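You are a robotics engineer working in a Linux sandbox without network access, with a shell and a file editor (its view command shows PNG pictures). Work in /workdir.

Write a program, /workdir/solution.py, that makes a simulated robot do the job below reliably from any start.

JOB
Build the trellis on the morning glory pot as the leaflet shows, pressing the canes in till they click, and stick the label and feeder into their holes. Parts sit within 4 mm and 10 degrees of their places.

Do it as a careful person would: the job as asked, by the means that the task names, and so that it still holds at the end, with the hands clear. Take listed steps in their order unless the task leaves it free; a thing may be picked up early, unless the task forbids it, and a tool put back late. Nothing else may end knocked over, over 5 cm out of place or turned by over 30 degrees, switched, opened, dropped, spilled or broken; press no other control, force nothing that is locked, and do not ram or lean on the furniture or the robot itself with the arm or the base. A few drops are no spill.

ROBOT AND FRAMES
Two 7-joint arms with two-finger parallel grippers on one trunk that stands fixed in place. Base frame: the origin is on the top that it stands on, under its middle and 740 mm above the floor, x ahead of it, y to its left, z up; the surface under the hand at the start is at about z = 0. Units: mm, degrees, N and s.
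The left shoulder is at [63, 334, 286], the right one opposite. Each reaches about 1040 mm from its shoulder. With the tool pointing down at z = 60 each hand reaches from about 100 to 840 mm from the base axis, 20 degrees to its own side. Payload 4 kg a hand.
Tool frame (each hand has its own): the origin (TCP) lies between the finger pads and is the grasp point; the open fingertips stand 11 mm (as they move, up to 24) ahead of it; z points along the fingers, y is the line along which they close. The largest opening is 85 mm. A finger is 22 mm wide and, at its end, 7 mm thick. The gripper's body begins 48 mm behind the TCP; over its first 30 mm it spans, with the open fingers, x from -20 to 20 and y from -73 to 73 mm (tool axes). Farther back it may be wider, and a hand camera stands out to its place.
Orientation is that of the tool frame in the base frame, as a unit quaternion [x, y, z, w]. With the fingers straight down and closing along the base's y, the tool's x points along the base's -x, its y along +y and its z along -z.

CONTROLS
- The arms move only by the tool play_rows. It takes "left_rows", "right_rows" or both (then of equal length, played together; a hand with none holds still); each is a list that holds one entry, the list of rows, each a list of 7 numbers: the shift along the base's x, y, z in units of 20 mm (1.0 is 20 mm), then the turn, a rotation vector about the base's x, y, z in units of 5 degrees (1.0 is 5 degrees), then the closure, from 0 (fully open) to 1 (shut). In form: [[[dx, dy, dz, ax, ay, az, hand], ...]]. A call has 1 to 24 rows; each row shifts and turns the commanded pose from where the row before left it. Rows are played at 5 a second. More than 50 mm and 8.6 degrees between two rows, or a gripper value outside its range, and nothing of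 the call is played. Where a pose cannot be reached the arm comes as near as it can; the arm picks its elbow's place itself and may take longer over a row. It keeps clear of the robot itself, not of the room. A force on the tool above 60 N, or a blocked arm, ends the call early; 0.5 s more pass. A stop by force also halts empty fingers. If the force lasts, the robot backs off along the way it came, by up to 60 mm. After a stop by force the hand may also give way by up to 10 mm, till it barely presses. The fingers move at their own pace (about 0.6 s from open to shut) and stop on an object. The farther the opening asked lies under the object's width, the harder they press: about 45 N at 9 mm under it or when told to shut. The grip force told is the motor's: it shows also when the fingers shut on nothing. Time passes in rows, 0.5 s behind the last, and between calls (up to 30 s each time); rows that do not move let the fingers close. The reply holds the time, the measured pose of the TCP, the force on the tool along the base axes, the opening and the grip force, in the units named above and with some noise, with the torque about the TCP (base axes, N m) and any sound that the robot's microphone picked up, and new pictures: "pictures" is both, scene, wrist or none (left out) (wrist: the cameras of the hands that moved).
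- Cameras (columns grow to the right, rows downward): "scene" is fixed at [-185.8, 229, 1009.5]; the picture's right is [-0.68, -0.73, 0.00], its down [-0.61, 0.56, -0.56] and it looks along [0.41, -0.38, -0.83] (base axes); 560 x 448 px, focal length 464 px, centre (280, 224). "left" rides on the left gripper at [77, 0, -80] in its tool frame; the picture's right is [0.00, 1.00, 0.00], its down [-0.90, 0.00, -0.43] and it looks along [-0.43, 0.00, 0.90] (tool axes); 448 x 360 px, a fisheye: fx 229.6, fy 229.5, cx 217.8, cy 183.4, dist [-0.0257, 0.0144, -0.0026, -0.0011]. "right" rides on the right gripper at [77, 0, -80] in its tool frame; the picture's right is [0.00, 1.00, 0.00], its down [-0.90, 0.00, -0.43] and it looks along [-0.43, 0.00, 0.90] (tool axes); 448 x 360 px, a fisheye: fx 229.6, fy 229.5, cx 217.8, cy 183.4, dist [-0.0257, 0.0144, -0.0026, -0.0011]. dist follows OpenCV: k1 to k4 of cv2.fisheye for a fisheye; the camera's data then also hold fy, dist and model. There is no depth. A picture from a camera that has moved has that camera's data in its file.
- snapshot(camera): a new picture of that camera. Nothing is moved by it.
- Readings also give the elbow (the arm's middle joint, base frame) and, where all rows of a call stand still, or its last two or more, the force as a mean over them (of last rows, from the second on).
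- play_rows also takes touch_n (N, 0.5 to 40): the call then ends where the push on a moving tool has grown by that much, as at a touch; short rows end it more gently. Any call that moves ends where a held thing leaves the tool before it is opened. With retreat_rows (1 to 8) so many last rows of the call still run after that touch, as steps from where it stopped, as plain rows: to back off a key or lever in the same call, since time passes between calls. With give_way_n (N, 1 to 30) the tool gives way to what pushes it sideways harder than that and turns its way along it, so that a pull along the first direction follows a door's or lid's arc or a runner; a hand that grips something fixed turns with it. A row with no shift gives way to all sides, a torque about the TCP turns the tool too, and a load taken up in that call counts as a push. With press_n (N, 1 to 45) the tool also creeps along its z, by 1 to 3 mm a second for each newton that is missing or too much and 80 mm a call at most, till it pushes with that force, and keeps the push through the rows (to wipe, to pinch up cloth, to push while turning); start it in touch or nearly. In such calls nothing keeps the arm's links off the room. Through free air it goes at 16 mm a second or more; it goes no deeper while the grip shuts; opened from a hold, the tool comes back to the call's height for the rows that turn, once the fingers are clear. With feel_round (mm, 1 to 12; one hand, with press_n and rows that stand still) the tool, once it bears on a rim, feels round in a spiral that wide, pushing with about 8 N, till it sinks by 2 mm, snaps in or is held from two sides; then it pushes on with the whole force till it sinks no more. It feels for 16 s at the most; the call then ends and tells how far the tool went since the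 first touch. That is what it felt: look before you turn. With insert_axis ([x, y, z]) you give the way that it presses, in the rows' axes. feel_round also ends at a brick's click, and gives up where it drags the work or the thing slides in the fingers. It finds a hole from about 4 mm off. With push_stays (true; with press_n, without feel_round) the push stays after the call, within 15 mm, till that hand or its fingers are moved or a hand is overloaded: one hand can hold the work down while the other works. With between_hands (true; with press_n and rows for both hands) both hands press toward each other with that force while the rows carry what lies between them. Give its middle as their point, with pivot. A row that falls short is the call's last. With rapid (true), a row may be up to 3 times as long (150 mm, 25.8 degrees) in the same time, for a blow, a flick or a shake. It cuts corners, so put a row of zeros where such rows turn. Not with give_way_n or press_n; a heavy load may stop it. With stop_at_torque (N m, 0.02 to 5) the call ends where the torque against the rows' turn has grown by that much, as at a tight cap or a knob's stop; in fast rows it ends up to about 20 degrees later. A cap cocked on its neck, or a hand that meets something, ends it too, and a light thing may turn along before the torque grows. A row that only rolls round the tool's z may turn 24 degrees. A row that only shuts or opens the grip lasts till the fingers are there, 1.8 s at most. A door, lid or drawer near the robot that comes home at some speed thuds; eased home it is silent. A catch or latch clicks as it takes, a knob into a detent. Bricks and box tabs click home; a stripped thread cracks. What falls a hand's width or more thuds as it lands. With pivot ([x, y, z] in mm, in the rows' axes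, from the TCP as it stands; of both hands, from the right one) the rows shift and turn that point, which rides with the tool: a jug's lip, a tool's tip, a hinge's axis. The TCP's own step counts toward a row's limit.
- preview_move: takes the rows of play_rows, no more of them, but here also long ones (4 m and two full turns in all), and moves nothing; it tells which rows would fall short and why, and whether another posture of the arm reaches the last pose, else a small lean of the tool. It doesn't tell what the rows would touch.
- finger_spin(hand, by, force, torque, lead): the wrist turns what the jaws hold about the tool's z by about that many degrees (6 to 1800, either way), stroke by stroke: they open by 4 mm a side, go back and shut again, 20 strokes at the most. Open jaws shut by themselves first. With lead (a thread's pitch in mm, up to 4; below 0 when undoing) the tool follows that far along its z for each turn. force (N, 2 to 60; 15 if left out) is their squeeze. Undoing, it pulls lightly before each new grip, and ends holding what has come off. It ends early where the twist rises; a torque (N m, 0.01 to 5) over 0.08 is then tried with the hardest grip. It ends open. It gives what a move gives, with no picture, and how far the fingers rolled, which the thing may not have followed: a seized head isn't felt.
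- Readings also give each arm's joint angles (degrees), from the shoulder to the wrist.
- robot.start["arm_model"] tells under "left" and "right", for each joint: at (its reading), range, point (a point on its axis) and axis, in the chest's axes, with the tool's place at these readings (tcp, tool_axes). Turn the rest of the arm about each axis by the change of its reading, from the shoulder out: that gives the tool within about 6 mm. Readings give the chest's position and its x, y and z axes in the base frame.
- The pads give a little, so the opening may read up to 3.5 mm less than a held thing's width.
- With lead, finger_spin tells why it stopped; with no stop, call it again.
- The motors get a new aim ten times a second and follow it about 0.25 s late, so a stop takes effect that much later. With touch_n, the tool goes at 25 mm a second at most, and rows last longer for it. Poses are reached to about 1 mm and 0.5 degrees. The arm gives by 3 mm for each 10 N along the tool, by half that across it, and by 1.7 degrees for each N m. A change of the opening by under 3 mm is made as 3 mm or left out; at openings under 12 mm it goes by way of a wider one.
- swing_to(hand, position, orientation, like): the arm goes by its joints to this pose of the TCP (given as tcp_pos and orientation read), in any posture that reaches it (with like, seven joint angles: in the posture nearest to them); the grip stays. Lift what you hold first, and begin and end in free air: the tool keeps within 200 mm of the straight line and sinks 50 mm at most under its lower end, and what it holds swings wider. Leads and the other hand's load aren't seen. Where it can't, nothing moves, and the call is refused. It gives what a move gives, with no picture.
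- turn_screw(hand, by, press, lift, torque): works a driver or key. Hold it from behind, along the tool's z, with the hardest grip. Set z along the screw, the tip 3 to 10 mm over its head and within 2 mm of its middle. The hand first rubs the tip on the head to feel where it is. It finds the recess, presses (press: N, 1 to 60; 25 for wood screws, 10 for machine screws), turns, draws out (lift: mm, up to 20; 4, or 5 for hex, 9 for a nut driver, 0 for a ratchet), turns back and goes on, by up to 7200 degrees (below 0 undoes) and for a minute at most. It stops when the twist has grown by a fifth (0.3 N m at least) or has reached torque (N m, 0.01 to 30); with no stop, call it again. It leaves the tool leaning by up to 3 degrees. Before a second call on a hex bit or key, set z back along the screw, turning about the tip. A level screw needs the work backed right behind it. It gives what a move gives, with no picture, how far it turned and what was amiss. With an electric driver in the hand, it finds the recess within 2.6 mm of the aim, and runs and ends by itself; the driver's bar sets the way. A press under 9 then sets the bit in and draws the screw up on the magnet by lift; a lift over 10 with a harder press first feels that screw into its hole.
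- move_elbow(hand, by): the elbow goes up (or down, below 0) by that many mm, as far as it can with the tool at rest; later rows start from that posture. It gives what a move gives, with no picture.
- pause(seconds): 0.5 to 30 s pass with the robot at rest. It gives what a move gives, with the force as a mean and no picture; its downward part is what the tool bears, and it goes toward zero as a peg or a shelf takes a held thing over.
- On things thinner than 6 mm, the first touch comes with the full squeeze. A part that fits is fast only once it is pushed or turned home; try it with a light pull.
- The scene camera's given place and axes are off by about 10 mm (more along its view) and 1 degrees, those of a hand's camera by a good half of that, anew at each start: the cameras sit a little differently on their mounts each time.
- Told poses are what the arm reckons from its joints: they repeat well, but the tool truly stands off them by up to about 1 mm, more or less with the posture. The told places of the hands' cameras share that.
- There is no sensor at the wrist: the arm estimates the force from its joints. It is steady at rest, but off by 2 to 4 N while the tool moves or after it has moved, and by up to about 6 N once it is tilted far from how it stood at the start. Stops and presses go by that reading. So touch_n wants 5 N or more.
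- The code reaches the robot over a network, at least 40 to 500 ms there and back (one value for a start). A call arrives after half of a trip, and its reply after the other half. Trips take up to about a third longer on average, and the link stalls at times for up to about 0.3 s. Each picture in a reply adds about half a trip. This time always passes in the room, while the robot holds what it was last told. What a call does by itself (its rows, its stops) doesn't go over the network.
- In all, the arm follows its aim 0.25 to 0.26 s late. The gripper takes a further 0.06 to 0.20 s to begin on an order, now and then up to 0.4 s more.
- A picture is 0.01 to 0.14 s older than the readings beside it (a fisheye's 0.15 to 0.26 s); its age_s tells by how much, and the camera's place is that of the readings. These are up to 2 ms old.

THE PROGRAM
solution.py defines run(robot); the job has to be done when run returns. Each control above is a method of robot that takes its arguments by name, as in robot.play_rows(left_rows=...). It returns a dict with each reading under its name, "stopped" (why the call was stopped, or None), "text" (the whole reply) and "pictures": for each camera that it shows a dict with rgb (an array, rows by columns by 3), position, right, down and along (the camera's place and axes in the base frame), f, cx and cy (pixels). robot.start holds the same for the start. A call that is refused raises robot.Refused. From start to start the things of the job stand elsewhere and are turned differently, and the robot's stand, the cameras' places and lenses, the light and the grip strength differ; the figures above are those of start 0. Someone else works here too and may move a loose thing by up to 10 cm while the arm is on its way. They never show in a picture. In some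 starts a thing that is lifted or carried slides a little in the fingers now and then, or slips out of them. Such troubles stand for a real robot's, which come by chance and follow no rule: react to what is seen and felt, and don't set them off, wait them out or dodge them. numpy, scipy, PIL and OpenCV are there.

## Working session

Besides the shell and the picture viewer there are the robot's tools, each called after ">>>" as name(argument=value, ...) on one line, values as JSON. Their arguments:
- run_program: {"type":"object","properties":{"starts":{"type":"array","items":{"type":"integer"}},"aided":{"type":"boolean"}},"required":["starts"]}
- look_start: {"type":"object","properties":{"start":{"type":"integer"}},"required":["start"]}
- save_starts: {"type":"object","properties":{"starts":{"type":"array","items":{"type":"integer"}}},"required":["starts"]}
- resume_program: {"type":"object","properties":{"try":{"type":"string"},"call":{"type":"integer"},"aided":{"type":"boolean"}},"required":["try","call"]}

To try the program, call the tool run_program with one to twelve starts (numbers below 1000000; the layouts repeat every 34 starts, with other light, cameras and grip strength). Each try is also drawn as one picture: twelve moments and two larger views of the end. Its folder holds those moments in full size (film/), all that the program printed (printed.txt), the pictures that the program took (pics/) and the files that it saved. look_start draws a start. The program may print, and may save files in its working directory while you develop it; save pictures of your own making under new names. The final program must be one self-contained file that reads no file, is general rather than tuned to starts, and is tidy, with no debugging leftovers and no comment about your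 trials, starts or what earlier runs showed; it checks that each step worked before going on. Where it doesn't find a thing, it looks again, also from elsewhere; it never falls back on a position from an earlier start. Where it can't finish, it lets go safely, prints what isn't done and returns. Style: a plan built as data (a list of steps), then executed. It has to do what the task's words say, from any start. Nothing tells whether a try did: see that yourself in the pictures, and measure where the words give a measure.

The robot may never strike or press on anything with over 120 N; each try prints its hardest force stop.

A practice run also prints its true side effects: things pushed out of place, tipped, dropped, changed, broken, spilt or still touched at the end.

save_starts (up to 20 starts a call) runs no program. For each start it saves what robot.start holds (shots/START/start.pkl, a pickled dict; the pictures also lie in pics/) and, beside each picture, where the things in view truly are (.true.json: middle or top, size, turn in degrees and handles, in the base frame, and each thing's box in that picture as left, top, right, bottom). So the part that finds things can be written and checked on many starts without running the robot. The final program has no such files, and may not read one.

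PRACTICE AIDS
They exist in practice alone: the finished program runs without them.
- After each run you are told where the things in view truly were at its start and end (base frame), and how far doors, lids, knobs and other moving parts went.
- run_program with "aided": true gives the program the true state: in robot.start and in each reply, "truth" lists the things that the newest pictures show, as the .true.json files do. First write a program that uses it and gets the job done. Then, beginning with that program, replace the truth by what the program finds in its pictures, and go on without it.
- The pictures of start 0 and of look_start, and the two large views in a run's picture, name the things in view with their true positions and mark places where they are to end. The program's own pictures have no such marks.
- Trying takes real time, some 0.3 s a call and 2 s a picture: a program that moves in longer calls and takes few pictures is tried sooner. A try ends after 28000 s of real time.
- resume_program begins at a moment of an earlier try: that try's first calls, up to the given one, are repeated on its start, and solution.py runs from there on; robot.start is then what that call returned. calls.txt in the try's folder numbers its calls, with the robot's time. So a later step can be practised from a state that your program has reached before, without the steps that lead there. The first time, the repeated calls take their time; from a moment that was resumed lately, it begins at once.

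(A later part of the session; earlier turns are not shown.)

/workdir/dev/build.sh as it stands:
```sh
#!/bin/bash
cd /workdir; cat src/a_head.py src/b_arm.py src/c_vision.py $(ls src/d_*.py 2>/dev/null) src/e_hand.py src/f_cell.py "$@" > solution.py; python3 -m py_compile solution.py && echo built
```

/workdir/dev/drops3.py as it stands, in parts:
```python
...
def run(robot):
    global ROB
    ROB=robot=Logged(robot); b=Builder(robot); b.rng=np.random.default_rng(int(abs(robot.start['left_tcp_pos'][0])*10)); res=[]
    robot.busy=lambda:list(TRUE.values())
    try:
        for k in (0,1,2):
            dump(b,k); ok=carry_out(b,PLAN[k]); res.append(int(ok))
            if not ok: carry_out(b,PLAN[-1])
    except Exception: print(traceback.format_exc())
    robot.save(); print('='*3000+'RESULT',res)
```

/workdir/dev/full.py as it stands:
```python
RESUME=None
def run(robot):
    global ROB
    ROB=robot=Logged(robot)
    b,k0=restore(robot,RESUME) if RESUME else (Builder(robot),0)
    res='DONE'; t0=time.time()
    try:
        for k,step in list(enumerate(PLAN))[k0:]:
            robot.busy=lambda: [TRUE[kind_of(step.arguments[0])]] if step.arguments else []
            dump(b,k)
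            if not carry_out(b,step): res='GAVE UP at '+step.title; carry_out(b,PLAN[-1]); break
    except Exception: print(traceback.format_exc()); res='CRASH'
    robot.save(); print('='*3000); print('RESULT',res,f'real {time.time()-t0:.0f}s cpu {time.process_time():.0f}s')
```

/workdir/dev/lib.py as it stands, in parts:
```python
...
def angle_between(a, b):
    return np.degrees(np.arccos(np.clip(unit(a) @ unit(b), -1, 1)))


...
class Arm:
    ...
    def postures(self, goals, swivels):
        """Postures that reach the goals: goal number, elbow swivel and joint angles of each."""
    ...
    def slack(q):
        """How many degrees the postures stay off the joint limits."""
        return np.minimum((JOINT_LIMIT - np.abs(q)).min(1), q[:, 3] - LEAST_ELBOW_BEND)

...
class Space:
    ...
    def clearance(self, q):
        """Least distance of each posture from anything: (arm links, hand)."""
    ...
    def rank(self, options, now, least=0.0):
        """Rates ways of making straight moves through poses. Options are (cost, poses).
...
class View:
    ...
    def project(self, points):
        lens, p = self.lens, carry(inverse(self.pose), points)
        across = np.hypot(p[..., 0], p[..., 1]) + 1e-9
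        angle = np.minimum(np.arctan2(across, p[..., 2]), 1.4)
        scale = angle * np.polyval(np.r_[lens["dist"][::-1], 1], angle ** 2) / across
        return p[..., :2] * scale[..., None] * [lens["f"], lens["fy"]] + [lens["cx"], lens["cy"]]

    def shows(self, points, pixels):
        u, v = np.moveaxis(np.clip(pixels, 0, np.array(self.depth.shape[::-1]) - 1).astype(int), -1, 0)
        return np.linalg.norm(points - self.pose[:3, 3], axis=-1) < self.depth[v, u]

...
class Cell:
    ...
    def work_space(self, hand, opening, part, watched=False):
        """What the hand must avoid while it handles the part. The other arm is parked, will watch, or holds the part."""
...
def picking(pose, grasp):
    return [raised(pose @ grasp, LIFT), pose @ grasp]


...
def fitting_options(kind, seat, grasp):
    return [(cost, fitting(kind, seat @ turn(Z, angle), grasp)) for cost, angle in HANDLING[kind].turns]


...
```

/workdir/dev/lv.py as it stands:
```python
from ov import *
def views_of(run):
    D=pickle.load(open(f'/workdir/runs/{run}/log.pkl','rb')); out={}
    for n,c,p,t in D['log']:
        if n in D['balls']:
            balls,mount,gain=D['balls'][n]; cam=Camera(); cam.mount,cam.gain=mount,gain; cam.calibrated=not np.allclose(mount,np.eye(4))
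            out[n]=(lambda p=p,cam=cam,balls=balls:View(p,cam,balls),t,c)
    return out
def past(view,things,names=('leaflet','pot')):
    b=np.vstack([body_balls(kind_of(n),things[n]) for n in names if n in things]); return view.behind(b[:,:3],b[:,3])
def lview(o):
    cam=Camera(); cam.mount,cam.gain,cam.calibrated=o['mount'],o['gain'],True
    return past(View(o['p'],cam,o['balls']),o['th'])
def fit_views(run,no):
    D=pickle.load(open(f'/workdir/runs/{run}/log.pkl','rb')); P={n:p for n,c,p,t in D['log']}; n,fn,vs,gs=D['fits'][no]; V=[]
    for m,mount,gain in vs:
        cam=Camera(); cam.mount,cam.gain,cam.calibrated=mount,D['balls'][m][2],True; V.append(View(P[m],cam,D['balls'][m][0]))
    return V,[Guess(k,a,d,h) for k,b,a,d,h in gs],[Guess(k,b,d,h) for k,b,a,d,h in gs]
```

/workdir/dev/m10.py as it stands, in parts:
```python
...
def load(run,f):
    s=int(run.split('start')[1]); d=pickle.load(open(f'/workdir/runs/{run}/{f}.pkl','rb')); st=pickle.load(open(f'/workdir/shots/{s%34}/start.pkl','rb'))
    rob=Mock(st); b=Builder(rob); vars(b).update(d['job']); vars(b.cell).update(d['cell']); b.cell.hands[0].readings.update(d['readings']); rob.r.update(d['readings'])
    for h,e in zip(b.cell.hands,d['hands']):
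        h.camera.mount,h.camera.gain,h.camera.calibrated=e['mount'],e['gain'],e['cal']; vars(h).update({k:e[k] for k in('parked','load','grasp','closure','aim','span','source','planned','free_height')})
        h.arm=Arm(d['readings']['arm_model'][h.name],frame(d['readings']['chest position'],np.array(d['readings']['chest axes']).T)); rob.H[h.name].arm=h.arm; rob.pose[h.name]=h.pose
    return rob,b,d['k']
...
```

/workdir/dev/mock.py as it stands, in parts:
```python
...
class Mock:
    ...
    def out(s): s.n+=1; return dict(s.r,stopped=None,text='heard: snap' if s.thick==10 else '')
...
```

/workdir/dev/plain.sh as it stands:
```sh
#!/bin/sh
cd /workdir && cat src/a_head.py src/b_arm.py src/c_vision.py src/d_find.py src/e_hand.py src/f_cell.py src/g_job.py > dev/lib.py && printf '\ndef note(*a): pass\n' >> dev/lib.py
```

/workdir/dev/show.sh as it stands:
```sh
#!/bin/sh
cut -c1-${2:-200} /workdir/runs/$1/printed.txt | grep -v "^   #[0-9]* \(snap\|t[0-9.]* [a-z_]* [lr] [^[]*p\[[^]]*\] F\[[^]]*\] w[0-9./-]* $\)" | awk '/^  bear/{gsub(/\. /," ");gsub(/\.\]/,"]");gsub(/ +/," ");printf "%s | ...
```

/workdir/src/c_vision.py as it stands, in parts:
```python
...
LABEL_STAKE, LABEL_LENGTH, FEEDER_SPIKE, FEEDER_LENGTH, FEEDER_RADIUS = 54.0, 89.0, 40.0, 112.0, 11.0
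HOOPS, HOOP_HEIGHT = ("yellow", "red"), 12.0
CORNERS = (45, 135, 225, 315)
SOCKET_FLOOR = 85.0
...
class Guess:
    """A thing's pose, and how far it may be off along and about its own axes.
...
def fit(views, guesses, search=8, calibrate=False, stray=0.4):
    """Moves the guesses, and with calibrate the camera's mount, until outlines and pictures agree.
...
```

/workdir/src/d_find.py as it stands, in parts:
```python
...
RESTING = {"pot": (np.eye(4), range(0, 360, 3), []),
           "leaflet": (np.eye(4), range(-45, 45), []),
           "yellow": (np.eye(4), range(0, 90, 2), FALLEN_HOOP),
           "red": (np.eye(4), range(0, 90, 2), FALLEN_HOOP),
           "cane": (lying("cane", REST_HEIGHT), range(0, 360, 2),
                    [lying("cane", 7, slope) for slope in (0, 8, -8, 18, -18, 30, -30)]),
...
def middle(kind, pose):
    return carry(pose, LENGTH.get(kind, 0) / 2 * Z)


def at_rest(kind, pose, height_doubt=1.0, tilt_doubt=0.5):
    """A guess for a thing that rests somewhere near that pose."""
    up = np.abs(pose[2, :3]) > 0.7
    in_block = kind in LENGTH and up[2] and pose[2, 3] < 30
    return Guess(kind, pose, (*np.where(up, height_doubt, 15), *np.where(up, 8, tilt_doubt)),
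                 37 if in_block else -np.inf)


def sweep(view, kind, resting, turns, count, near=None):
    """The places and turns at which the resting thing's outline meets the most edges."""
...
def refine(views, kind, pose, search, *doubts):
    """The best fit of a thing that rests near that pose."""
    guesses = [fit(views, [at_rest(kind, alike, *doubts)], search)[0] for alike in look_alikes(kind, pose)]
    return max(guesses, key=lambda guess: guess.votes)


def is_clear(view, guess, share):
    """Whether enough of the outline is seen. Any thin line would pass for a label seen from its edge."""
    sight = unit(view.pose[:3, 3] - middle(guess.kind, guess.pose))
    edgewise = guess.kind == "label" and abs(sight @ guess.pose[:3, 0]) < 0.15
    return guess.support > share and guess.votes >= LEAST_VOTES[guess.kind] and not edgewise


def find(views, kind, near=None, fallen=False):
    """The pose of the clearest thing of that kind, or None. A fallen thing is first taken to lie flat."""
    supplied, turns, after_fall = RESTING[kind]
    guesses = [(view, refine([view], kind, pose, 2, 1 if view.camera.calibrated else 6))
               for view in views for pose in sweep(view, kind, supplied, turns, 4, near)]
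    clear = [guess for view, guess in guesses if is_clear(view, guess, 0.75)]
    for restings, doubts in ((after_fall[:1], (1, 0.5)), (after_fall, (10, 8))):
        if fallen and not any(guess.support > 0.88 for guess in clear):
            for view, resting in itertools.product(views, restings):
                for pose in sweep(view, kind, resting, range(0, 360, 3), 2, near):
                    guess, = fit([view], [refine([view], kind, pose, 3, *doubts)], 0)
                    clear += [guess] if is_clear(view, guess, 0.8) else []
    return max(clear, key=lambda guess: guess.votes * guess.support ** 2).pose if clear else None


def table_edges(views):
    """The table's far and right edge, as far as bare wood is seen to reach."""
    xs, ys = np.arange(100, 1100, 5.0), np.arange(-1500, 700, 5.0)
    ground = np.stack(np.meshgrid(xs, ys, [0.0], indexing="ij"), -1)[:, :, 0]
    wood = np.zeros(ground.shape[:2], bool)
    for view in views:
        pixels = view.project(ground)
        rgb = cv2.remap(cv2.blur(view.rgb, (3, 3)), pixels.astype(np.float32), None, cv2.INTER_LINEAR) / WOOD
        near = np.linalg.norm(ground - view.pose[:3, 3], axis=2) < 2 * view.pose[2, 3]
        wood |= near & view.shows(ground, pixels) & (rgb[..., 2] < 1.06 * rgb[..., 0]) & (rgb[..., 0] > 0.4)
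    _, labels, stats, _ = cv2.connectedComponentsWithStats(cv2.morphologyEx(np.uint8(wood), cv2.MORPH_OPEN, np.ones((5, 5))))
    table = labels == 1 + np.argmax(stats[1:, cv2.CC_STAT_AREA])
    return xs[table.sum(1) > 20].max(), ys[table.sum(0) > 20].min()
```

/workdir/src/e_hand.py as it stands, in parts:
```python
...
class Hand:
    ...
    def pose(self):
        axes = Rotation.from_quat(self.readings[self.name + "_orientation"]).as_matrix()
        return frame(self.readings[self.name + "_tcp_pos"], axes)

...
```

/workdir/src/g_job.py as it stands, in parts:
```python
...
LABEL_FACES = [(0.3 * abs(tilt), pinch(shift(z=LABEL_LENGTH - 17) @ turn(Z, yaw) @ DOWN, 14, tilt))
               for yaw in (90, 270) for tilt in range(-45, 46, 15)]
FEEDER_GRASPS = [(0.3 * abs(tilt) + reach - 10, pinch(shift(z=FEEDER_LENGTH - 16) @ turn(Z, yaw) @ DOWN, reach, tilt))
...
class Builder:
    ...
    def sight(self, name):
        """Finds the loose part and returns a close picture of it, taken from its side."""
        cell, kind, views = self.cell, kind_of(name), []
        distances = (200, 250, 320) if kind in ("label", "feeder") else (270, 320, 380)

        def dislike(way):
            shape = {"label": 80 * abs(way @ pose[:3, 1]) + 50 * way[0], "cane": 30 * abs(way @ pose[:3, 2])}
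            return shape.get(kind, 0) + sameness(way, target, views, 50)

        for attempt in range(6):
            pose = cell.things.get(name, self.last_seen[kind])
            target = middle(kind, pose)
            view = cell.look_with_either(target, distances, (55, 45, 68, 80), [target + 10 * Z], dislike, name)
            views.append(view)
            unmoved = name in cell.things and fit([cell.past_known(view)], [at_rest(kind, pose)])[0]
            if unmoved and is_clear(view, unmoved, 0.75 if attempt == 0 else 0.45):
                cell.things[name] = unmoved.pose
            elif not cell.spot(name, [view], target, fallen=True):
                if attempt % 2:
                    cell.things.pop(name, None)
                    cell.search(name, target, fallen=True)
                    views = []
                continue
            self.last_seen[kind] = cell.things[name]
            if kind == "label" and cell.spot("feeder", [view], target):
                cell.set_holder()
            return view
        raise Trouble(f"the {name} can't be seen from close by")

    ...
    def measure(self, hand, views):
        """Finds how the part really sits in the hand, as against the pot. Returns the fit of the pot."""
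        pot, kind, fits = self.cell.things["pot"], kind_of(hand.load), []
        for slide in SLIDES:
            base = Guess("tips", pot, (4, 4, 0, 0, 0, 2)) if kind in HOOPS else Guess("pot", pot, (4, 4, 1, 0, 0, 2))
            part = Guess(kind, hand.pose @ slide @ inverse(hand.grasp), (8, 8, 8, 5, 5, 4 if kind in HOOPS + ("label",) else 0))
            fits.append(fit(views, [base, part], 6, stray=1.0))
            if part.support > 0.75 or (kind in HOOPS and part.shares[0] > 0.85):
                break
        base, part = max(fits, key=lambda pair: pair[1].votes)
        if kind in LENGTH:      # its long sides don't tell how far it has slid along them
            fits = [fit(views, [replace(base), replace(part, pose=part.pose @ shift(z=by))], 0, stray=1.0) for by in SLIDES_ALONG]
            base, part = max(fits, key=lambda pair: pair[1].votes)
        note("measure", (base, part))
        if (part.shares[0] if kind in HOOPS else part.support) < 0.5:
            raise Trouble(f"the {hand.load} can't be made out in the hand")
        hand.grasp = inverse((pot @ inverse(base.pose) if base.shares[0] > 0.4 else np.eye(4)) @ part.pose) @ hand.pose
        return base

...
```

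```bash
cd /workdir/dev; export OMP_NUM_THREADS=1 OPENBLAS_NUM_THREADS=1; cat > ly.py <<'E'
from lv import *
import glob,sys
np.set_printoptions(precision=1,suppress=True,linewidth=200)
TN={'label':'plant label','feeder':'plant feeder'}
for run in sys.argv[1:]:
    seen=set()
    for n,(mk,T,c) in views_of(run).items():
        for kind in TN:
            a=[a for a in T or [] if a['name']==TN[kind]]
            if not a or a[0]['tilt']<50 or a[0]['centre'][2]>45: continue
            a=a[0]; v=mk(); d=np.linalg.norm(v.pose[:3,3]-a['centre']); key=(kind,tuple(np.round(v.pose[:3,3]/40)))
            if d>340 or key in seen or not v.shows(np.array([a['centre']]),v.project(np.array([a['centre']])))[0]: continue
            seen.add(key); out=[]; after=RESTING[kind][2]
            for restings,doubts in ((after[:1],(1,.5)),(after,(10,8))):
                G=[fit([v],[refine([v],kind,p,3,*doubts)],0)[0] for r in restings for p in sweep(v,kind,r,range(0,360,3),2,np.array(a['centre']))]
                g=max(G,key=lambda g:g.votes*g.support**2); out.append(f"{g.support:.2f} v{g.votes} e{middle(kind,g.pose)-a['centre']} t{angle_between(g.pose[:3,2],Z):.0f}")
            print(run[-2:],n,kind,f"d{d:.0f} z{a['centre'][2]} t{a['tilt']} |",' | '.join(out),flush=True)
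E
(timeout 570 python3 ly.py 039_start35 039_start36 039_start39 039_start40 > /tmp/m0.txt 2>&1 &  timeout 570 python3 ly.py 039_start42 039_start44 037_start10 037_start13 037_start16 > /tmp/m1.txt 2>&1; wait); cut -c1-170 /tmp/m0.txt /tmp/m1.txt
```

```text
35 91 label d249 z3.0 t88 | 0.89 v66 e[ 1.3  3.1 -1.4] t90 | 0.96 v71 e[ 0.9  2.  -1.1] t87
35 106 label d178 z3.0 t88 | 0.85 v53 e[-1.2  3.3 -1.4] t90 | 0.90 v56 e[-1.1  2.5  1.4] t93
35 183 label d241 z2.0 t90 | 1.00 v53 e[-0.4  0.4 -2.2] t90 | 1.00 v55 e[ 0.5  2.5 -8.3] t92
35 204 label d222 z2.0 t90 | 0.99 v73 e[-0.4  1.5 -2.4] t91 | 0.95 v70 e[-0.1  3.  -5. ] t91
35 232 label d242 z2.0 t90 | 0.31 v23 e[ 49.6 -25.3  -0.9] t90 | 0.69 v51 e[16.9 47.5  3.3] t131
35 232 feeder d185 z12.0 t90 | 0.89 v58 e[ 0.3 -1.1 -1. ] t90 | 1.00 v65 e[0.1 1.1 7. ] t81
35 242 label d279 z2.0 t90 | 0.97 v72 e[-1.   4.1 -2.8] t91 | 0.96 v71 e[ -0.   12.7 -10.6] t90
35 242 feeder d181 z12.0 t90 | 0.88 v50 e[-1.6  0.5  0.3] t90 | 1.00 v58 e[ 3.1  3.8 -2.3] t78
35 254 label d313 z2.0 t90 | 0.94 v63 e[-0.6  2.6 -2.4] t90 | 0.94 v68 e[ -1.6  19.  -14.7] t89
35 254 feeder d204 z12.0 t90 | 0.85 v55 e[-0.5 -1.  -0.5] t90 | 0.92 v60 e[ 5.7 -3.5  6.6] t74
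35 266 label d313 z2.0 t90 | 0.97 v72 e[-0.3  5.5 -2.2] t90 | 0.97 v72 e[ 0.8 14.7 -7.5] t90
35 266 feeder d183 z12.0 t90 | 0.80 v40 e[-1.4  0.6 -0.4] t90 | 0.92 v47 e[2.8 1.2 1.5] t82
35 307 label d260 z2.0 t90 | 0.53 v31 e[ 0.6  1.9 -1. ] t90 | 0.78 v31 e[  3.9 -33.5  18.4] t118
35 307 feeder d164 z12.0 t90 | 0.86 v56 e[ 1.  -0.7  1.9] t89 | 0.98 v64 e[ 0.6 -0.9  2.8] t85
36 116 label d226 z2.0 t90 | 0.85 v63 e[ 1.6  0.2 -1.9] t91 | 0.95 v70 e[2.2 1.2 0.9] t96
36 126 label d157 z2.0 t90 | 0.88 v64 e[-0.2 -1.8 -1.4] t90 | 0.93 v68 e[ 0.3 -1.4 -6.6] t81
36 183 label d199 z2.0 t90 | 0.84 v63 e[ 1.2 -0.1 -1.6] t91 | 0.93 v70 e[ 1.1 -0.3  2.2] t95
36 290 feeder d239 z12.0 t90 | 0.82 v33 e[ 0.4 -0.9 -1.4] t90 | 1.00 v42 e[ 1.9  6.9 -6.6] t82
36 304 feeder d190 z12.0 t90 | 0.89 v58 e[ 0.1 -1.5  0.1] t90 | 1.00 v65 e[-4.2  1.4  4.2] t74
36 318 feeder d191 z12.0 t90 | 0.89 v58 e[ 0.3 -1.4 -0.3] t90 | 0.89 v58 e[ 0.6 -0.6 -0.8] t87
39 79 label d266 z2.0 t90 | 0.73 v54 e[ 3.8 -1.1 -1.8] t91 | 0.80 v59 e[6.1 1.6 5.9] t113
39 84 label d222 z2.0 t90 | 0.85 v63 e[ 0.7 -0.5 -1.8] t91 | 0.99 v73 e[ 1.3 -0.6  3.1] t98
39 89 label d162 z2.0 t90 | 0.86 v63 e[-1.3 -0.2 -1.7] t90 | 0.96 v70 e[-0.1 -0.2 -7.1] t79
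39 102 label d216 z2.0 t90 | 0.69 v52 e[ 0.1 -0.3 -0.6] t90 | 0.88 v66 e[ 2.5 -0.3  2. ] t96
39 217 label d180 z2.0 t90 | 0.88 v65 e[-2.1 -1.2 -1.9] t90 | 0.95 v69 e[-1.8 -0.7 -5.7] t83
39 279 feeder d218 z15.0 t93 | 0.89 v58 e[ 1.5  1.3 -3.1] t90 | 0.95 v62 e[-1.5  3.6 -1.4] t74
39 291 feeder d198 z15.0 t93 | 0.89 v58 e[ 0.3  0.8 -1.3] t89 | 0.92 v60 e[-4.3  2.   3.3] t77
39 303 feeder d203 z15.0 t93 | 0.89 v58 e[ 0.2  1.2 -1.2] t89 | 0.89 v58 e[-0.2  1.4 -0.7] t88
40 199 feeder d178 z30.0 t112 | 0.68 v44 e[ -0.8   9.5 -16.4] t90 | 0.91 v59 e[ -1.5   5.4 -10.7] t102
40 212 feeder d196 z30.0 t112 | 0.65 v42 e[  1.1   7.3 -16.9] t89 | 0.91 v59 e[ 0.3 -5.9 10.1] t97
40 236 feeder d193 z30.0 t112 | 0.60 v39 e[ 13.6  11.  -17. ] t90 | 0.88 v57 e[ 0.3 -2.4  3.2] t105
42 112 label d211 z2.0 t90 | 0.95 v70 e[ 3.5  0.9 -2.6] t91 | 0.95 v70 e[ 3.9  0.8 -3.4] t92
42 124 label d199 z2.0 t90 | 0.85 v63 e[ 1.7  0.3 -1.4] t91 | 0.95 v70 e[1.5 0.2 2.3] t95
42 160 label d230 z2.0 t90 | 0.99 v72 e[ 1.7  1.5 -1.5] t90 | 0.99 v72 e[ 2.   1.1 -1.8] t93
42 165 label d290 z2.0 t90 | 0.88 v52 e[-0.   2.6 -0.9] t90 | 0.92 v54 e[-2.2  2.7 -7.4] t95
42 181 label d192 z2.0 t90 | 0.91 v60 e[ 1.9  1.2 -1.7] t91 | 1.00 v66 e[2.5 0.5 0.5] t97
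42 185 label d270 z2.0 t90 | 0.81 v60 e[-0.8  3.7 -1.3] t90 | 0.86 v64 e[-1.4  4.1 -3.3] t88
42 190 label d274 z2.0 t90 | 0.72 v53 e[-1.7  4.  -1.3] t90 | 0.84 v62 e[ -7.7   6.4 -11.1] t86
42 205 label d245 z2.0 t90 | 0.97 v72 e[-0.4  0.4 -2. ] t90 | 0.96 v71 e[-3.3 -2.8 -7.4] t90
42 221 label d226 z2.0 t90 | 0.98 v57 e[ 1.9  1.5 -2. ] t91 | 1.00 v58 e[2.3 0.8 0.7] t98
42 245 label d243 z2.0 t90 | 0.95 v70 e[ 0.4 -0.9 -2.5] t91 | 0.96 v71 e[-0.2 -6.2 -8.3] t91
42 245 feeder d196 z12.0 t90 | 0.89 v58 e[ 1.4  1.4 -0.8] t90 | 0.89 v58 e[0.8 1.5 0.7] t88
42 257 label d212 z2.0 t90 | 0.96 v46 e[ 0.6 -1.5 -1. ] t90 | 0.94 v46 e[ 0.5 -1.9 -2.4] t96
42 257 feeder d170 z12.0 t90 | 0.91 v59 e[ 1.6 -0.9 -0.1] t90 | 0.95 v62 e[-0.5 -5.   3.5] t73
44 139 label d258 z2.0 t90 | 0.88 v66 e[ 0.7  1.9 -1.5] t91 | 0.95 v71 e[0.5 1.5 1.9] t96
44 145 label d171 z2.0 t90 | 0.88 v64 e[-2.1 -0.7 -1.2] t90 | 0.95 v69 e[-1.7 -0.3 -5.5] t82
44 262 feeder d238 z12.0 t90 | 0.88 v57 e[-1.2 -1.2 -1. ] t90 | 0.91 v59 e[-2.6 -4.5 -5.8] t87
44 267 feeder d171 z12.0 t90 | 0.89 v58 e[-0.8 -0.2 -1.2] t90 | 0.92 v60 e[-0.4 -1.   3.4] t86
10 80 label d203 z2.0 t90 | 0.96 v48 e[-0.9 -0.6 -0.8] t90 | 0.98 v50 e[-0.9 -0.6 -1.2] t95
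10 85 label d215 z2.0 t90 | 0.85 v63 e[ 1.2 -1.6 -1.6] t90 | 0.95 v70 e[ 0.4 -1.9 -6.3] t82
10 90 label d213 z2.0 t90 | 0.85 v63 e[ 1.3 -1.6 -1.2] t90 | 0.95 v70 e[ 0.7 -1.9 -5.6] t83
10 98 label d339 z2.0 t90 | 0.99 v73 e[-2.7  1.7 -2. ] t91 | 0.96 v71 e[-7.4  5.4 -6. ] t93
10 104 label d323 z2.0 t90 | 0.47 v23 e[114.2  14.3  -0.6] t90 | 0.68 v32 e[13.8 -5.  -4.3] t124
10 126 feeder d229 z11.0 t90 | 0.66 v43 e[-3.8 -1.2  0.3] t90 | 0.85 v55 e[5.6 4.3 6.4] t105
10 262 label d300 z2.0 t90 | 0.91 v67 e[ 0.7 -1.8 -1.5] t90 | 0.95 v70 e[ 1.5 -3.7 -8.6] t85
10 267 label d198 z2.0 t90 | 0.94 v63 e[-0.1 -2.7 -3.2] t90 | 0.91 v64 e[ 0.3 -4.9 -8.4] t89
10 280 feeder d251 z11.0 t90 | 0.83 v54 e[-0.1 -0.2  0.2] t90 | 0.83 v54 e[-0.9 -0.3  2.4] t91
10 285 feeder d180 z11.0 t90 | 0.88 v57 e[-0.2  0.6 -0.6] t90 | 0.86 v56 e[-0.2 -1.   2.4] t86
10 306 label d265 z2.0 t90 | 0.92 v58 e[-1.  -1.2 -1.7] t90 | 0.95 v60 e[-0.7  0.   5.8] t100
10 306 feeder d307 z11.0 t90 | 0.77 v50 e[-2.9  0.2  2. ] t89 | 0.85 v55 e[-8.1  2.3  8.1] t85
10 311 label d255 z2.0 t90 | 0.86 v60 e[-2.1  0.4 -2.3] t91 | 0.94 v67 e[-3.3  0.6 -0.7] t95
10 311 feeder d215 z11.0 t90 | 0.72 v47 e[-3.6 -0.3  0.6] t90 | 0.85 v55 e[-6.  -0.1  6.9] t85
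13 89 label d200 z2.0 t90 | 0.72 v53 e[ 2.3  0.2 -1.9] t90 | 0.77 v57 e[1.7 0.  0.2] t91
13 94 label d217 z2.0 t90 | 0.95 v70 e[ 0.  -0.4 -1.8] t90 | 0.95 v70 e[-0.2 -0.7 -2.5] t91
13 99 label d188 z2.0 t90 | 0.88 v66 e[ 1.1 -2.  -1.9] t91 | 0.95 v71 e[ 0.6 -0.3  2.4] t95
13 113 label d236 z2.0 t90 | 0.97 v72 e[ 1.4 -0.5 -1.6] t90 | 0.96 v71 e[ 2.7 -2.1 -4.9] t92
13 118 label d234 z2.0 t90 | 0.96 v71 e[ 1.2  0.2 -1.5] t90 | 0.97 v72 e[ 1.  -0.4  1.4] t97
13 139 label d181 z2.0 t90 | 0.98 v44 e[ 0.9  0.  -1.6] t90 | 1.00 v45 e[ 1.  -0.7  1. ] t97
13 139 feeder d239 z12.0 t90 | 1.00 v65 e[-1.6 -1.1 -1.5] t90 | 0.98 v64 e[0.5 1.7 2.3] t92
13 146 label d271 z2.0 t90 | 0.36 v27 e[ -9.1 -18.7  -3. ] t91 | 0.69 v51 e[-27.5 -13.1  37. ] t132
13 146 feeder d171 z12.0 t90 | 0.89 v58 e[ 1.5  1.7 -0.2] t90 | 0.97 v63 e[2.7 2.  9. ] t79
13 248 label d304 z2.0 t90 | 0.82 v61 e[ 2.3  1.  -0.9] t90 | 0.84 v62 e[ 3.6  1.2 -2.9] t90
13 308 label d319 z2.0 t90 | 0.84 v62 e[ 1.8  2.  -1.5] t90 | 0.93 v69 e[  7.4   8.5 -11. ] t92
13 326 label d250 z2.0 t90 | 0.80 v40 e[ 2.5  0.9 -1.9] t90 | 0.86 v43 e[ 6.1  2.3 -8.2] t88
13 351 label d242 z2.0 t90 | 0.73 v54 e[ 0.5  0.4 -1.1] t90 | 0.73 v54 e[1.4 0.  5.7] t99
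13 356 label d183 z2.0 t90 | 0.77 v57 e[ 0.4  0.4 -1.4] t90 | 0.82 v61 e[ 0.9 -0.2  2.2] t97
16 73 label d223 z2.0 t90 | 0.46 v34 e[ 0.4 32.3 -1.2] t90 | 0.47 v35 e[-13.1  -8.5  26.4] t44
16 77 label d217 z2.0 t90 | 0.95 v70 e[ 0.  -0.1 -2.2] t91 | 0.96 v71 e[-0.5 -1.2 -4.5] t94
16 83 label d193 z2.0 t90 | 0.85 v63 e[ 1.3  1.5 -1.8] t90 | 0.95 v69 e[ 1.5  1.2 -7.5] t82
16 101 label d271 z2.0 t90 | 0.96 v71 e[ 1.9  2.4 -2.6] t90 | 0.99 v73 e[ 3.4  5.2 -8.4] t90
16 105 label d233 z2.0 t90 | 0.89 v67 e[ 0.9 -0.7 -2. ] t91 | 0.93 v70 e[ 0.9 -1.6 -0.8] t95
16 110 label d212 z2.0 t90 | 0.85 v57 e[ 0.9 -0.3 -1.5] t90 | 1.00 v68 e[ 0.9 -2.2 -0.1] t96
16 130 label d216 z2.0 t90 | 0.86 v64 e[ 0.9  2.3 -2.2] t90 | 0.95 v70 e[ 1.7  2.2 -8. ] t82
16 133 label d218 z2.0 t90 | 0.96 v71 e[ 0.3 -0.5 -1.9] t91 | 0.95 v70 e[ 0.4 -1.8 -1.7] t95
16 145 feeder d195 z11.0 t90 | 0.80 v52 e[-1.1 -0.6 -0.2] t89 | 0.88 v57 e[2.  0.9 6.7] t85
16 222 label d328 z2.0 t90 | 0.78 v58 e[ 2.5 -1.1 -1.2] t90 | 0.89 v66 e[ 16.9 -15.1 -25.2] t88
16 253 feeder d212 z11.0 t90 | 0.89 v58 e[-1.2 -0.4 -0.2] t90 | 0.92 v60 e[ 0.8 -2.4 11.8] t76
16 265 feeder d174 z11.0 t90 | 0.82 v51 e[ 0.4 -1.6  1.5] t90 | 1.00 v61 e[ 0.4 -1.2  2.1] t85
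16 289 feeder d233 z12.0 t90 | 0.85 v39 e[-0.6  0.4 -0.9] t90 | 1.00 v47 e[-1.4 -3.7  2.3] t76
```

```bash
cd /workdir; export OMP_NUM_THREADS=1 OPENBLAS_NUM_THREADS=1; python3 - <<'E'
p='src/d_find.py'; s=open(p).read()
old=s[s.index('def find('):s.index('def table_edges')]
new='''def find_fallen(views, kind, restings, near, share, *doubts):
    guesses = [(view, fit([view], [refine([view], kind, pose, 3, *doubts)], 0)[0])
               for view, resting in itertools.product(views, restings)
               for pose in sweep(view, kind, resting, range(0, 360, 3), 2, near)]
    return [guess for view, guess in guesses if is_clear(view, guess, share)]


def find(views, kind, near=None, fallen=False):
    """The pose of the clearest thing of that kind, or None."""
    supplied, turns, after_fall = RESTING[kind]
    guesses = [(view, refine([view], kind, pose, 2, 1 if view.camera.calibrated else 6))
               for view in views for pose in sweep(view, kind, supplied, turns, 4, near)]
    clear = [guess for view, guess in guesses if is_clear(view, guess, 0.75)]
    if fallen and not any(guess.support > 0.9 for guess in clear):
        flat = after_fall[:1] if kind in STAKES else []
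        clear += find_fallen(views, kind, flat, near, 0.7) or find_fallen(views, kind, after_fall, near, 0.8, 10, 8)
    return max(clear, key=lambda guess: guess.votes * guess.support ** 2).pose if clear else None


'''
s=s.replace(old,new)
s=s.replace('''    return Guess(kind, pose, (*np.where(up, height_doubt, 15), *np.where(up, 8, tilt_doubt)),
                 37 if in_block else -np.inf)''','''    turns = np.where(up, 8, tilt_doubt) * [1, 1, kind not in RODS]
    return Guess(kind, pose, (*np.where(up, height_doubt, 15), *turns), 37 if in_block else -np.inf)''')
open(p,'w').write(s)
p='src/c_vision.py'; s=open(p).read()
s=s.replace('''HOOPS, HOOP_HEIGHT = ("yellow", "red"), 12.0
''','''HOOPS, STAKES, RODS, HOOP_HEIGHT = ("yellow", "red"), ("label", "feeder"), ("cane", "feeder"), 12.0
''')
open(p,'w').write(s)
p='src/g_job.py'; s=open(p).read()
s=s.replace('''(8, 8, 8, 5, 5, 4 if kind in HOOPS + ("label",) else 0)''','''(8, 8, 8, 5, 5, 0 if kind in RODS else 4)''')
s=s.replace('''if kind in ("label", "feeder") else''','''if kind in STAKES else''')
open(p,'w').write(s)
E
sh dev/plain.sh; dev/show.sh 039_start35 170 | sed -n 1,400p | grep -v "^  fit.*calibrate" | sed -n 1,75p
```

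```text
=== step 0 at call 0: find the pot and the parts
=== step 1 at call 40: stick the label into its slot
  fit2 sight label sup .98 v52 moved [ 0.76  1.96 -0.28 -0.17 -0.39  0.25] at [571.22  65.61  50.27] err [ 0.22  0.61 -0.73] yaw 19.1/-71.0 tilt 0.5/0
  fit3 refine label sup .98/.92 v106 moved [-0.34  0.05 -0.08  0.08  0.06  0.73] at [570.94  65.5   50.2 ] err [-0.06  0.5  -0.8 ] yaw 19.8/-71.0 tilt 0.4/0
  fit4 refine label sup .98/.92 v106 moved [-0.34  0.05 -0.08  0.08  0.06  0.73] at [570.94  65.5   50.2 ] err [-0.06  0.5  -0.8 ] yaw 19.8/-71.0 tilt 0.4/0
   #57 t137.1 play_ l  p[568.0, 72.0, 209.8] F[-0.5, -1.9, -0.4] w7.9/0.1 ['heard: thud']
stick the label into its slot: the label is not between the fingers
--- trouble60
SIGHT label at [575.19  67.05  50.2 ] err [ 2.19  2.05 -0.8 ] yaw 18.9/-71.0 tilt 0.2/4
  fit5 refine label sup .83/.74 v83 moved [-7.14  0.25  0.1   0.25  4.96  0.47] at [572.06  66.06  50.13] err [-0.94  1.06 -0.87] yaw 19.4/-71.0 tilt 4.9/4
  fit6 refine label sup .83/.74 v83 moved [-7.14  0.25  0.1   0.25  4.96  0.47] at [572.06  66.06  50.13] err [-0.94  1.06 -0.87] yaw 19.4/-71.0 tilt 4.9/4
   #82 t195.8 play_ l {'touch_n': 8.0} p[539.0, 179.3, 203.6] F[0.3, -0.4, 1.3] w0.0/40.0 ['heard: thud', 'stopped in row 2 (left hand): the held thing left the tool; the
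stick the label into its slot: stopped in row 2 (left hand): the held thing left the tool; the commanded pose is now the measured one
--- trouble82
   # 83 pause ['heard: thud']
SIGHT label at [569.94 235.63   4.24] err [-1.06  1.63  1.24] yaw -38.0/-3.0 tilt 87.9/88
  fit7 refine label sup .89/.84 v119 moved [-1.01  1.34  2.14 -1.78 -1.98 -0.98] at [572.63 237.71   1.65] err [-1.37  2.71 -1.35] yaw -5.6/-4.0 tilt 89.9/88
  fit8 refine label sup .89/.84 v119 moved [-1.01  1.34  2.14 -1.78 -1.98 -0.98] at [572.63 237.71   1.65] err [-1.37  2.71 -1.35] yaw -5.6/-4.0 tilt 89.9/88
   #109 t250.5 play_ l {'touch_n': 8.0} p[572.3, 221.6, 61.7] F[-1.6, -2.6, 2.2] w32.0/0.1 ['stopped in row 3 (left hand): the force on the tool changed by as much as was
   #110 t251.8 play_ l {'touch_n': 8.0} p[571.7, 221.0, 60.2] F[-1.5, -3.8, 2.4] w32.0/0.0 ['stopped in row 3 (left hand): the force on the tool changed by as much as was
  fit9 measure pot sup .97/.92 v411 moved [ 1.39 -1.85 -0.55  0.    0.   -0.22] at [355.43  88.89 105.45] err [ 0.43 -1.11 -0.55] yaw -0.1/-90.0 tilt 0.0/0
  fit9 measure label sup .94/.86 v124 moved [-0.57  1.67  7.2  -0.43  2.4  -1.73] at [339.29 -97.84 311.54] err [ 0.29 -0.84  0.54] yaw 43.3/134.0 tilt 2.4/2
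stick the label into its slot: no hand can both pick and fit the label
--- trouble127
  fit10 measure pot sup .91/.63 v232 moved [ 1.35 -1.79 -0.21  0.   -0.   -0.17] at [355.39  88.95 105.79] err [ 0.39 -1.05 -0.21] yaw -0.1/-90.0 tilt 0.0/0
  fit10 measure label sup .99/.82 v121 moved [-0.36 -1.11 -1.1   0.31  0.01  0.45] at [ 441.48 -100.24  303.5 ] err [-0.52 -0.24  0.5 ] yaw 90.3/-180.0 tilt 0.2/0
stick the label into its slot: no hand can both pick and fit the label
--- trouble140
  fit11 measure pot sup .97/.90 v382 moved [ 1.36 -1.76 -0.27  0.   -0.   -0.15] at [355.4   88.98 105.73] err [ 0.4  -1.02 -0.27] yaw -0.0/-90.0 tilt 0.0/0
  fit11 measure label sup .93/.88 v125 moved [-2.34 -1.45 -0.04 -0.09 -0.   -0.81] at [ 340.15 -102.21  304.48] err [ 0.15 -1.21  0.48] yaw 59.1/150.0 tilt 0.4/0
stick the label into its slot: no hand can both pick and fit the label
--- trouble152
  fit12 measure pot sup .97/.89 v376 moved [ 1.26 -1.72 -0.42  0.   -0.   -0.17] at [355.29  89.02 105.58] err [ 0.29 -0.98 -0.42] yaw -0.1/-90.0 tilt 0.0/0
  fit12 measure label sup .95/.93 v125 moved [-0.95 -1.48 -0.26 -0.14  0.12  0.16] at [ 340.82 -101.54  304.28] err [-0.18 -0.54  0.28] yaw 60.0/150.0 tilt 0.5/0
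stick the label into its slot: no hand can both pick and fit the label
--- trouble166
   #171 t398.2 play_ l {'touch_n': 8.0} p[351.0, -81.7, 263.5] F[-0.4, 1.2, 2.5] w12.1/49.5 ['stopped in row 7 (left hand): the force on the tool changed by as much as wa
   #172 t399.4 play_ l {'touch_n': 8.0} p[351.1, -81.5, 263.3] F[-0.4, -0.1, 4.2] w12.1/49.6 ['stopped in row 3 (left hand): the force on the tool changed by as much as w
   #175 t404.9 swing l  p[418.0, 168.4, 298.2] F[0.2, 0.1, 0.6] w23.6/0.1 ['heard: thud']
=== step 2 at call 177: stick the feeder into its hole
  fit13 sight feeder sup 1 v42 moved [ 3.33 -0.55  0.74  0.04  0.6   0.  ] at [589.72   6.93  63.7 ] err [-2.28 -0.07  1.7 ] yaw -56.0/-70.0 tilt 0.7/2
  fit14 refine feeder sup 1/1 v84 moved [-0.91  0.28  0.25  0.35  0.48 -0.  ] at [589.42   7.25  63.95] err [-2.58  0.25  1.95] yaw -56.0/-70.0 tilt 1.2/2
  fit15 refine feeder sup 1/1 v84 moved [-0.91  0.28  0.25  0.35  0.48 -0.  ] at [589.42   7.25  63.95] err [-2.58  0.25  1.95] yaw -56.0/-70.0 tilt 1.2/2
stick the feeder into its hole: the feeder is not between the fingers
--- trouble198
SIGHT feeder at [588.07   5.86  61.46] err [ 0.07  0.86 -0.54] yaw -0.0/-82.0 tilt 0.9/4
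  fit16 refine feeder sup 1/1 v84 moved [ 1.04  1.53  1.94  1.47 -2.71  0.  ] at [586.47   5.93  63.31] err [-1.53  0.93  1.31] yaw -0.1/-82.0 tilt 3.7/4
  fit17 refine feeder sup 1/1 v84 moved [ 1.04  1.53  1.94  1.47 -2.71  0.  ] at [586.47   5.93  63.31] err [-1.53  0.93  1.31] yaw -0.1/-82.0 tilt 3.7/4
   #219 t487.0 play_ l  p[501.2, -37.1, 241.1] F[1.3, -2.0, 0.4] w27.2/0.0 ['heard: thud, thud']
   # 220 pause ['heard: thud']
stick the feeder into its hole: the feeder is not between the fingers
--- trouble222
SIGHT feeder at [456.09 -57.94  18.95] err [0.09 1.06 6.95] yaw 23.4/-65.0 tilt 81.0/90
  fit18 refine feeder sup .95/.34 v84 moved [ 0.91  0.92 -1.31  0.54 -1.13  0.  ] at [457.12 -57.08  18.55] err [1.12 1.92 6.55] yaw 23.5/-65.0 tilt 82.1/90
  fit19 refine feeder sup .95/.34 v84 moved [ 0.91  0.92 -1.31  0.54 -1.13  0.  ] at [457.12 -57.08  18.55] err [1.12 1.92 6.55] yaw 23.5/-65.0 tilt 82.1/90
stick the feeder into its hole: the feeder is not where it was seen
--- trouble242
SIGHT feeder at [461.75 -62.56  18.74] err [ 5.75 -3.56  6.74] yaw 39.5/-65.0 tilt 73.5/90
  fit20 refine feeder sup .90/.86 v102 moved [ 2.94 -1.11  0.41 -5.24 -7.24 -0.03] at [458.62 -59.98  14.68] err [ 2.62 -0.98  2.68] yaw 43.0/-65.0 tilt 80.9/90
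  fit21 refine feeder sup .90/.86 v102 moved [ 2.85 -1.09  0.38 -5.24 -7.19 -0.03] at [458.62 -59.96  14.64] err [ 2.62 -0.96  2.64] yaw 43.0/-65.0 tilt 80.8/90
stick the feeder into its hole: the feeder lies otherwise than it seemed
--- trouble266
  fit22 sight feeder sup .86 v56 moved [ 1.42 -2.16  1.33  0.1   0.09 -0.  ] at [458.9  -62.42  16.45] err [ 2.9  -3.42  4.45] yaw 42.9/-65.0 tilt 80.8/90
SIGHT feeder at [458.9  -62.42  16.45] err [ 2.9  -3.42  4.45] yaw 42.9/-65.0 tilt 80.8/90
  fit23 refine feeder sup .89/.86 v114 moved [ 2.23 -0.96  0.92 -6.54 -7.75  0.09] at [455.34 -58.48  11.06] err [-0.66  0.52 -0.94] yaw 88.6/-65.0 tilt 88.8/90
  fit24 refine feeder sup .89/.85 v113 moved [ 2.16 -0.95  0.88 -6.51 -7.67  0.07] at [455.36 -58.48  11.06] err [-0.64  0.52 -0.94] yaw 86.9/-65.0 tilt 88.7/90
stick the feeder into its hole: the feeder lies otherwise than it seemed
--- trouble288
  fit25 sight feeder sup .89 v58 moved [ 0.62 -0.98 -0.2   0.48  0.17 -0.  ] at [456.16 -59.66  11.9 ] err [ 0.16 -0.66 -0.1 ] yaw 85.5/-65.0 tilt 88.6/90
SIGHT feeder at [456.16 -59.66  11.9 ] err [ 0.16 -0.66 -0.1 ] yaw 85.5/-65.0 tilt 88.6/90
  fit26 refine feeder sup .86/.83 v110 moved [ 2.28 -1.66 -0.27 -1.21 -1.18  0.01] at [456.64 -59.9   13.04] err [ 0.64 -0.9   1.04] yaw 110.5/-65.0 tilt 89.8/90
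  fit27 refine feeder sup .86/.83 v110 moved [ 2.28 -1.66 -0.27 -1.21 -1.18  0.01] at [456.64 -59.9   13.04] err [ 0.64 -0.9   1.04] yaw 110.5/-65.0 tilt 89.8/90
   #313 t682.9 play_ r  p[457.2, -58.5, 68.9] F[1.4, 0.8, 1.2] w0.0/35.4 ['stopped in row 1 (right hand): the held thing left the tool; the commanded pose is now the meas
stick the feeder into its hole: stopped in row 1 (right hand): the held thing left the tool; the commanded pose is now the measured one
--- trouble313
```

```bash
cd /workdir/dev; export OMP_NUM_THREADS=1 OPENBLAS_NUM_THREADS=1; cat > m18.py <<'E'
from m10 import *
rob,b,k=load('039_start35','trouble140'); c=b.cell; name,seat=PLAN[1].arguments
print({n:p[:3,3] for n,p in c.things.items()},c.walls,c.floor)
for h in c.hands:
    load_=h.load
    picks={w for _,w,_ in c.work_space(h,23,name).rank([(0,picking(c.things[name],g)) for _,g in LABEL_FACES],h.joints)} if not h.load else ''
    print(h.name,h.load,'picks',picks)
    for i,(_,g) in enumerate(LABEL_FACES):
        sp=c.work_space(h,15,name,True); out=[]
        for _,P in fitting_options(name,c.things['pot']@seat,g):
            w,sw,q=h.arm.postures(np.array(P[1:2]),np.arange(-75,76,15.))
            L,H=sp.clearance(q) if len(q) else ([-99],[-99])
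            out.append(f"n{len(q)} links {max(L):.0f} hand {max(H):.0f} slack {max(Arm.slack(q),default=-1):.0f} ok {len(sp.rank([(0,P)],h.joints,2))}")
        print('  ',i,round(angle_between(g[:3,2],-Z)),out)
E
python3 m18.py
```

```text
{'pot': array([354. ,  90.7,   0. ]), 'leaflet': array([560. , 476.4,  -0.1]), 'feeder': array([587.9,  10.6,   7. ]), 'yellow': array([ 251.7, -213.8,   -1. ]), 'red': array([ 527.9, -226.6,    0.1]), 'holder': array([582.7,  37.3,   6.2]), 'label': array([440.5, -98.2, 259.2])} (np.float64(690.0), np.float64(-470.0)) 35.0
left label picks 
   0 45 ['n19 links 136 hand -12 slack 27 ok 0', 'n0 links -99 hand -99 slack -1 ok 0']
   1 30 ['n21 links 147 hand -14 slack 37 ok 0', 'n32 links 156 hand 10 slack 3 ok 24']
   2 15 ['n23 links 157 hand -10 slack 29 ok 0', 'n32 links 172 hand -3 slack 11 ok 0']
   3 0 ['n24 links 166 hand -10 slack 20 ok 0', 'n24 links 166 hand -10 slack 20 ok 0']
   4 15 ['n32 links 172 hand -3 slack 11 ok 0', 'n23 links 157 hand -10 slack 29 ok 0']
   5 30 ['n32 links 156 hand 10 slack 4 ok 24', 'n20 links 147 hand -14 slack 36 ok 0']
   6 45 ['n0 links -99 hand -99 slack -1 ok 0', 'n19 links 136 hand -12 slack 26 ok 0']
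   7 45 ['n0 links -99 hand -99 slack -1 ok 0', 'n19 links 136 hand -12 slack 27 ok 0']
   8 30 ['n32 links 156 hand 10 slack 3 ok 24', 'n21 links 147 hand -14 slack 37 ok 0']
   9 15 ['n32 links 172 hand -3 slack 11 ok 0', 'n23 links 157 hand -10 slack 29 ok 0']
   10 0 ['n24 links 166 hand -10 slack 20 ok 0', 'n24 links 166 hand -10 slack 20 ok 0']
   11 15 ['n23 links 157 hand -10 slack 29 ok 0', 'n32 links 172 hand -3 slack 11 ok 0']
   12 30 ['n20 links 147 hand -14 slack 36 ok 0', 'n32 links 156 hand 10 slack 4 ok 24']
   13 45 ['n19 links 136 hand -12 slack 26 ok 0', 'n0 links -99 hand -99 slack -1 ok 0']
right None picks {np.int64(3), np.int64(4), np.int64(5), np.int64(6), np.int64(7), np.int64(8), np.int64(9), np.int64(10)}
   0 45 ['n30 links 114 hand -12 slack 12 ok 0', 'n0 links -99 hand -99 slack -1 ok 0']
   1 30 ['n28 links 115 hand -14 slack 24 ok 0', 'n16 links 113 hand 10 slack 10 ok 0']
   2 15 ['n25 links 123 hand -10 slack 37 ok 0', 'n26 links 141 hand -3 slack 31 ok 0']
   3 0 ['n27 links 129 hand -10 slack 38 ok 0', 'n29 links 134 hand -10 slack 51 ok 0']
   4 15 ['n24 links 141 hand -3 slack 24 ok 0', 'n27 links 123 hand -10 slack 37 ok 0']
   5 30 ['n15 links 113 hand 10 slack 9 ok 0', 'n28 links 115 hand -14 slack 24 ok 0']
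   6 45 ['n0 links -99 hand -99 slack -1 ok 0', 'n30 links 114 hand -12 slack 12 ok 0']
   7 45 ['n0 links -99 hand -99 slack -1 ok 0', 'n30 links 114 hand -12 slack 12 ok 0']
   8 30 ['n16 links 113 hand 10 slack 10 ok 0', 'n28 links 115 hand -14 slack 24 ok 0']
   9 15 ['n26 links 141 hand -3 slack 31 ok 0', 'n25 links 123 hand -10 slack 37 ok 0']
   10 0 ['n29 links 134 hand -10 slack 51 ok 0', 'n27 links 129 hand -10 slack 38 ok 0']
   11 15 ['n27 links 123 hand -10 slack 37 ok 0', 'n24 links 141 hand -3 slack 24 ok 0']
   12 30 ['n28 links 115 hand -14 slack 24 ok 0', 'n15 links 113 hand 10 slack 9 ok 0']
   13 45 ['n30 links 114 hand -12 slack 12 ok 0', 'n0 links -99 hand -99 slack -1 ok 0']
```

```bash
cd /workdir; export OMP_NUM_THREADS=1 OPENBLAS_NUM_THREADS=1; python3 - <<'E'
p='src/g_job.py'; s=open(p).read()
s=s.replace('''for yaw in (90, 270) for tilt in range(-45, 46, 15)]''','''for yaw in (90, 270) for tilt in (-45, -30, -24, -15, 0, 15, 24, 30, 45)]''')
open(p,'w').write(s)
E
sh dev/plain.sh; cd dev; python3 m18.py | grep " 24 \|picks"; cd ..; sed -i "s/print('='\*3000+'RESULT',res)/print(' '*3000+'RESULT',res)/" dev/drops3.py; sed -i "s/print('='\*3000);/print(' '*3000);/" dev/full.py; dev/build.sh src/g_job.py dev/logwrap.py dev/drops3.py
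```

```text
left label picks 
   2 24 ['n23 links 151 hand -14 slack 35 ok 0', 'n33 links 164 hand 5 slack 6 ok 21']
   6 24 ['n33 links 164 hand 5 slack 6 ok 20', 'n22 links 151 hand -14 slack 35 ok 0']
   11 24 ['n33 links 164 hand 5 slack 6 ok 21', 'n23 links 151 hand -14 slack 35 ok 0']
   15 24 ['n22 links 151 hand -14 slack 35 ok 0', 'n33 links 164 hand 5 slack 6 ok 20']
right None picks {np.int64(4), np.int64(5), np.int64(6), np.int64(7), np.int64(8), np.int64(9), np.int64(10), np.int64(11), np.int64(12), np.int64(13)}
   1 30 ['n28 links 115 hand -14 slack 24 ok 0', 'n16 links 113 hand 10 slack 10 ok 0']
   2 24 ['n28 links 118 hand -14 slack 29 ok 0', 'n23 links 124 hand 5 slack 19 ok 4']
   5 15 ['n24 links 141 hand -3 slack 24 ok 0', 'n27 links 123 hand -10 slack 37 ok 0']
   6 24 ['n22 links 123 hand 5 slack 14 ok 3', 'n28 links 118 hand -14 slack 29 ok 0']
   7 30 ['n15 links 113 hand 10 slack 9 ok 0', 'n28 links 115 hand -14 slack 24 ok 0']
   10 30 ['n16 links 113 hand 10 slack 10 ok 0', 'n28 links 115 hand -14 slack 24 ok 0']
   11 24 ['n23 links 124 hand 5 slack 19 ok 4', 'n28 links 118 hand -14 slack 29 ok 0']
   14 15 ['n27 links 123 hand -10 slack 37 ok 0', 'n24 links 141 hand -3 slack 24 ok 0']
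   15 24 ['n28 links 118 hand -14 slack 29 ok 0', 'n22 links 123 hand 5 slack 14 ok 3']
   16 30 ['n28 links 115 hand -14 slack 24 ok 0', 'n15 links 113 hand 10 slack 9 ok 0']
built
```

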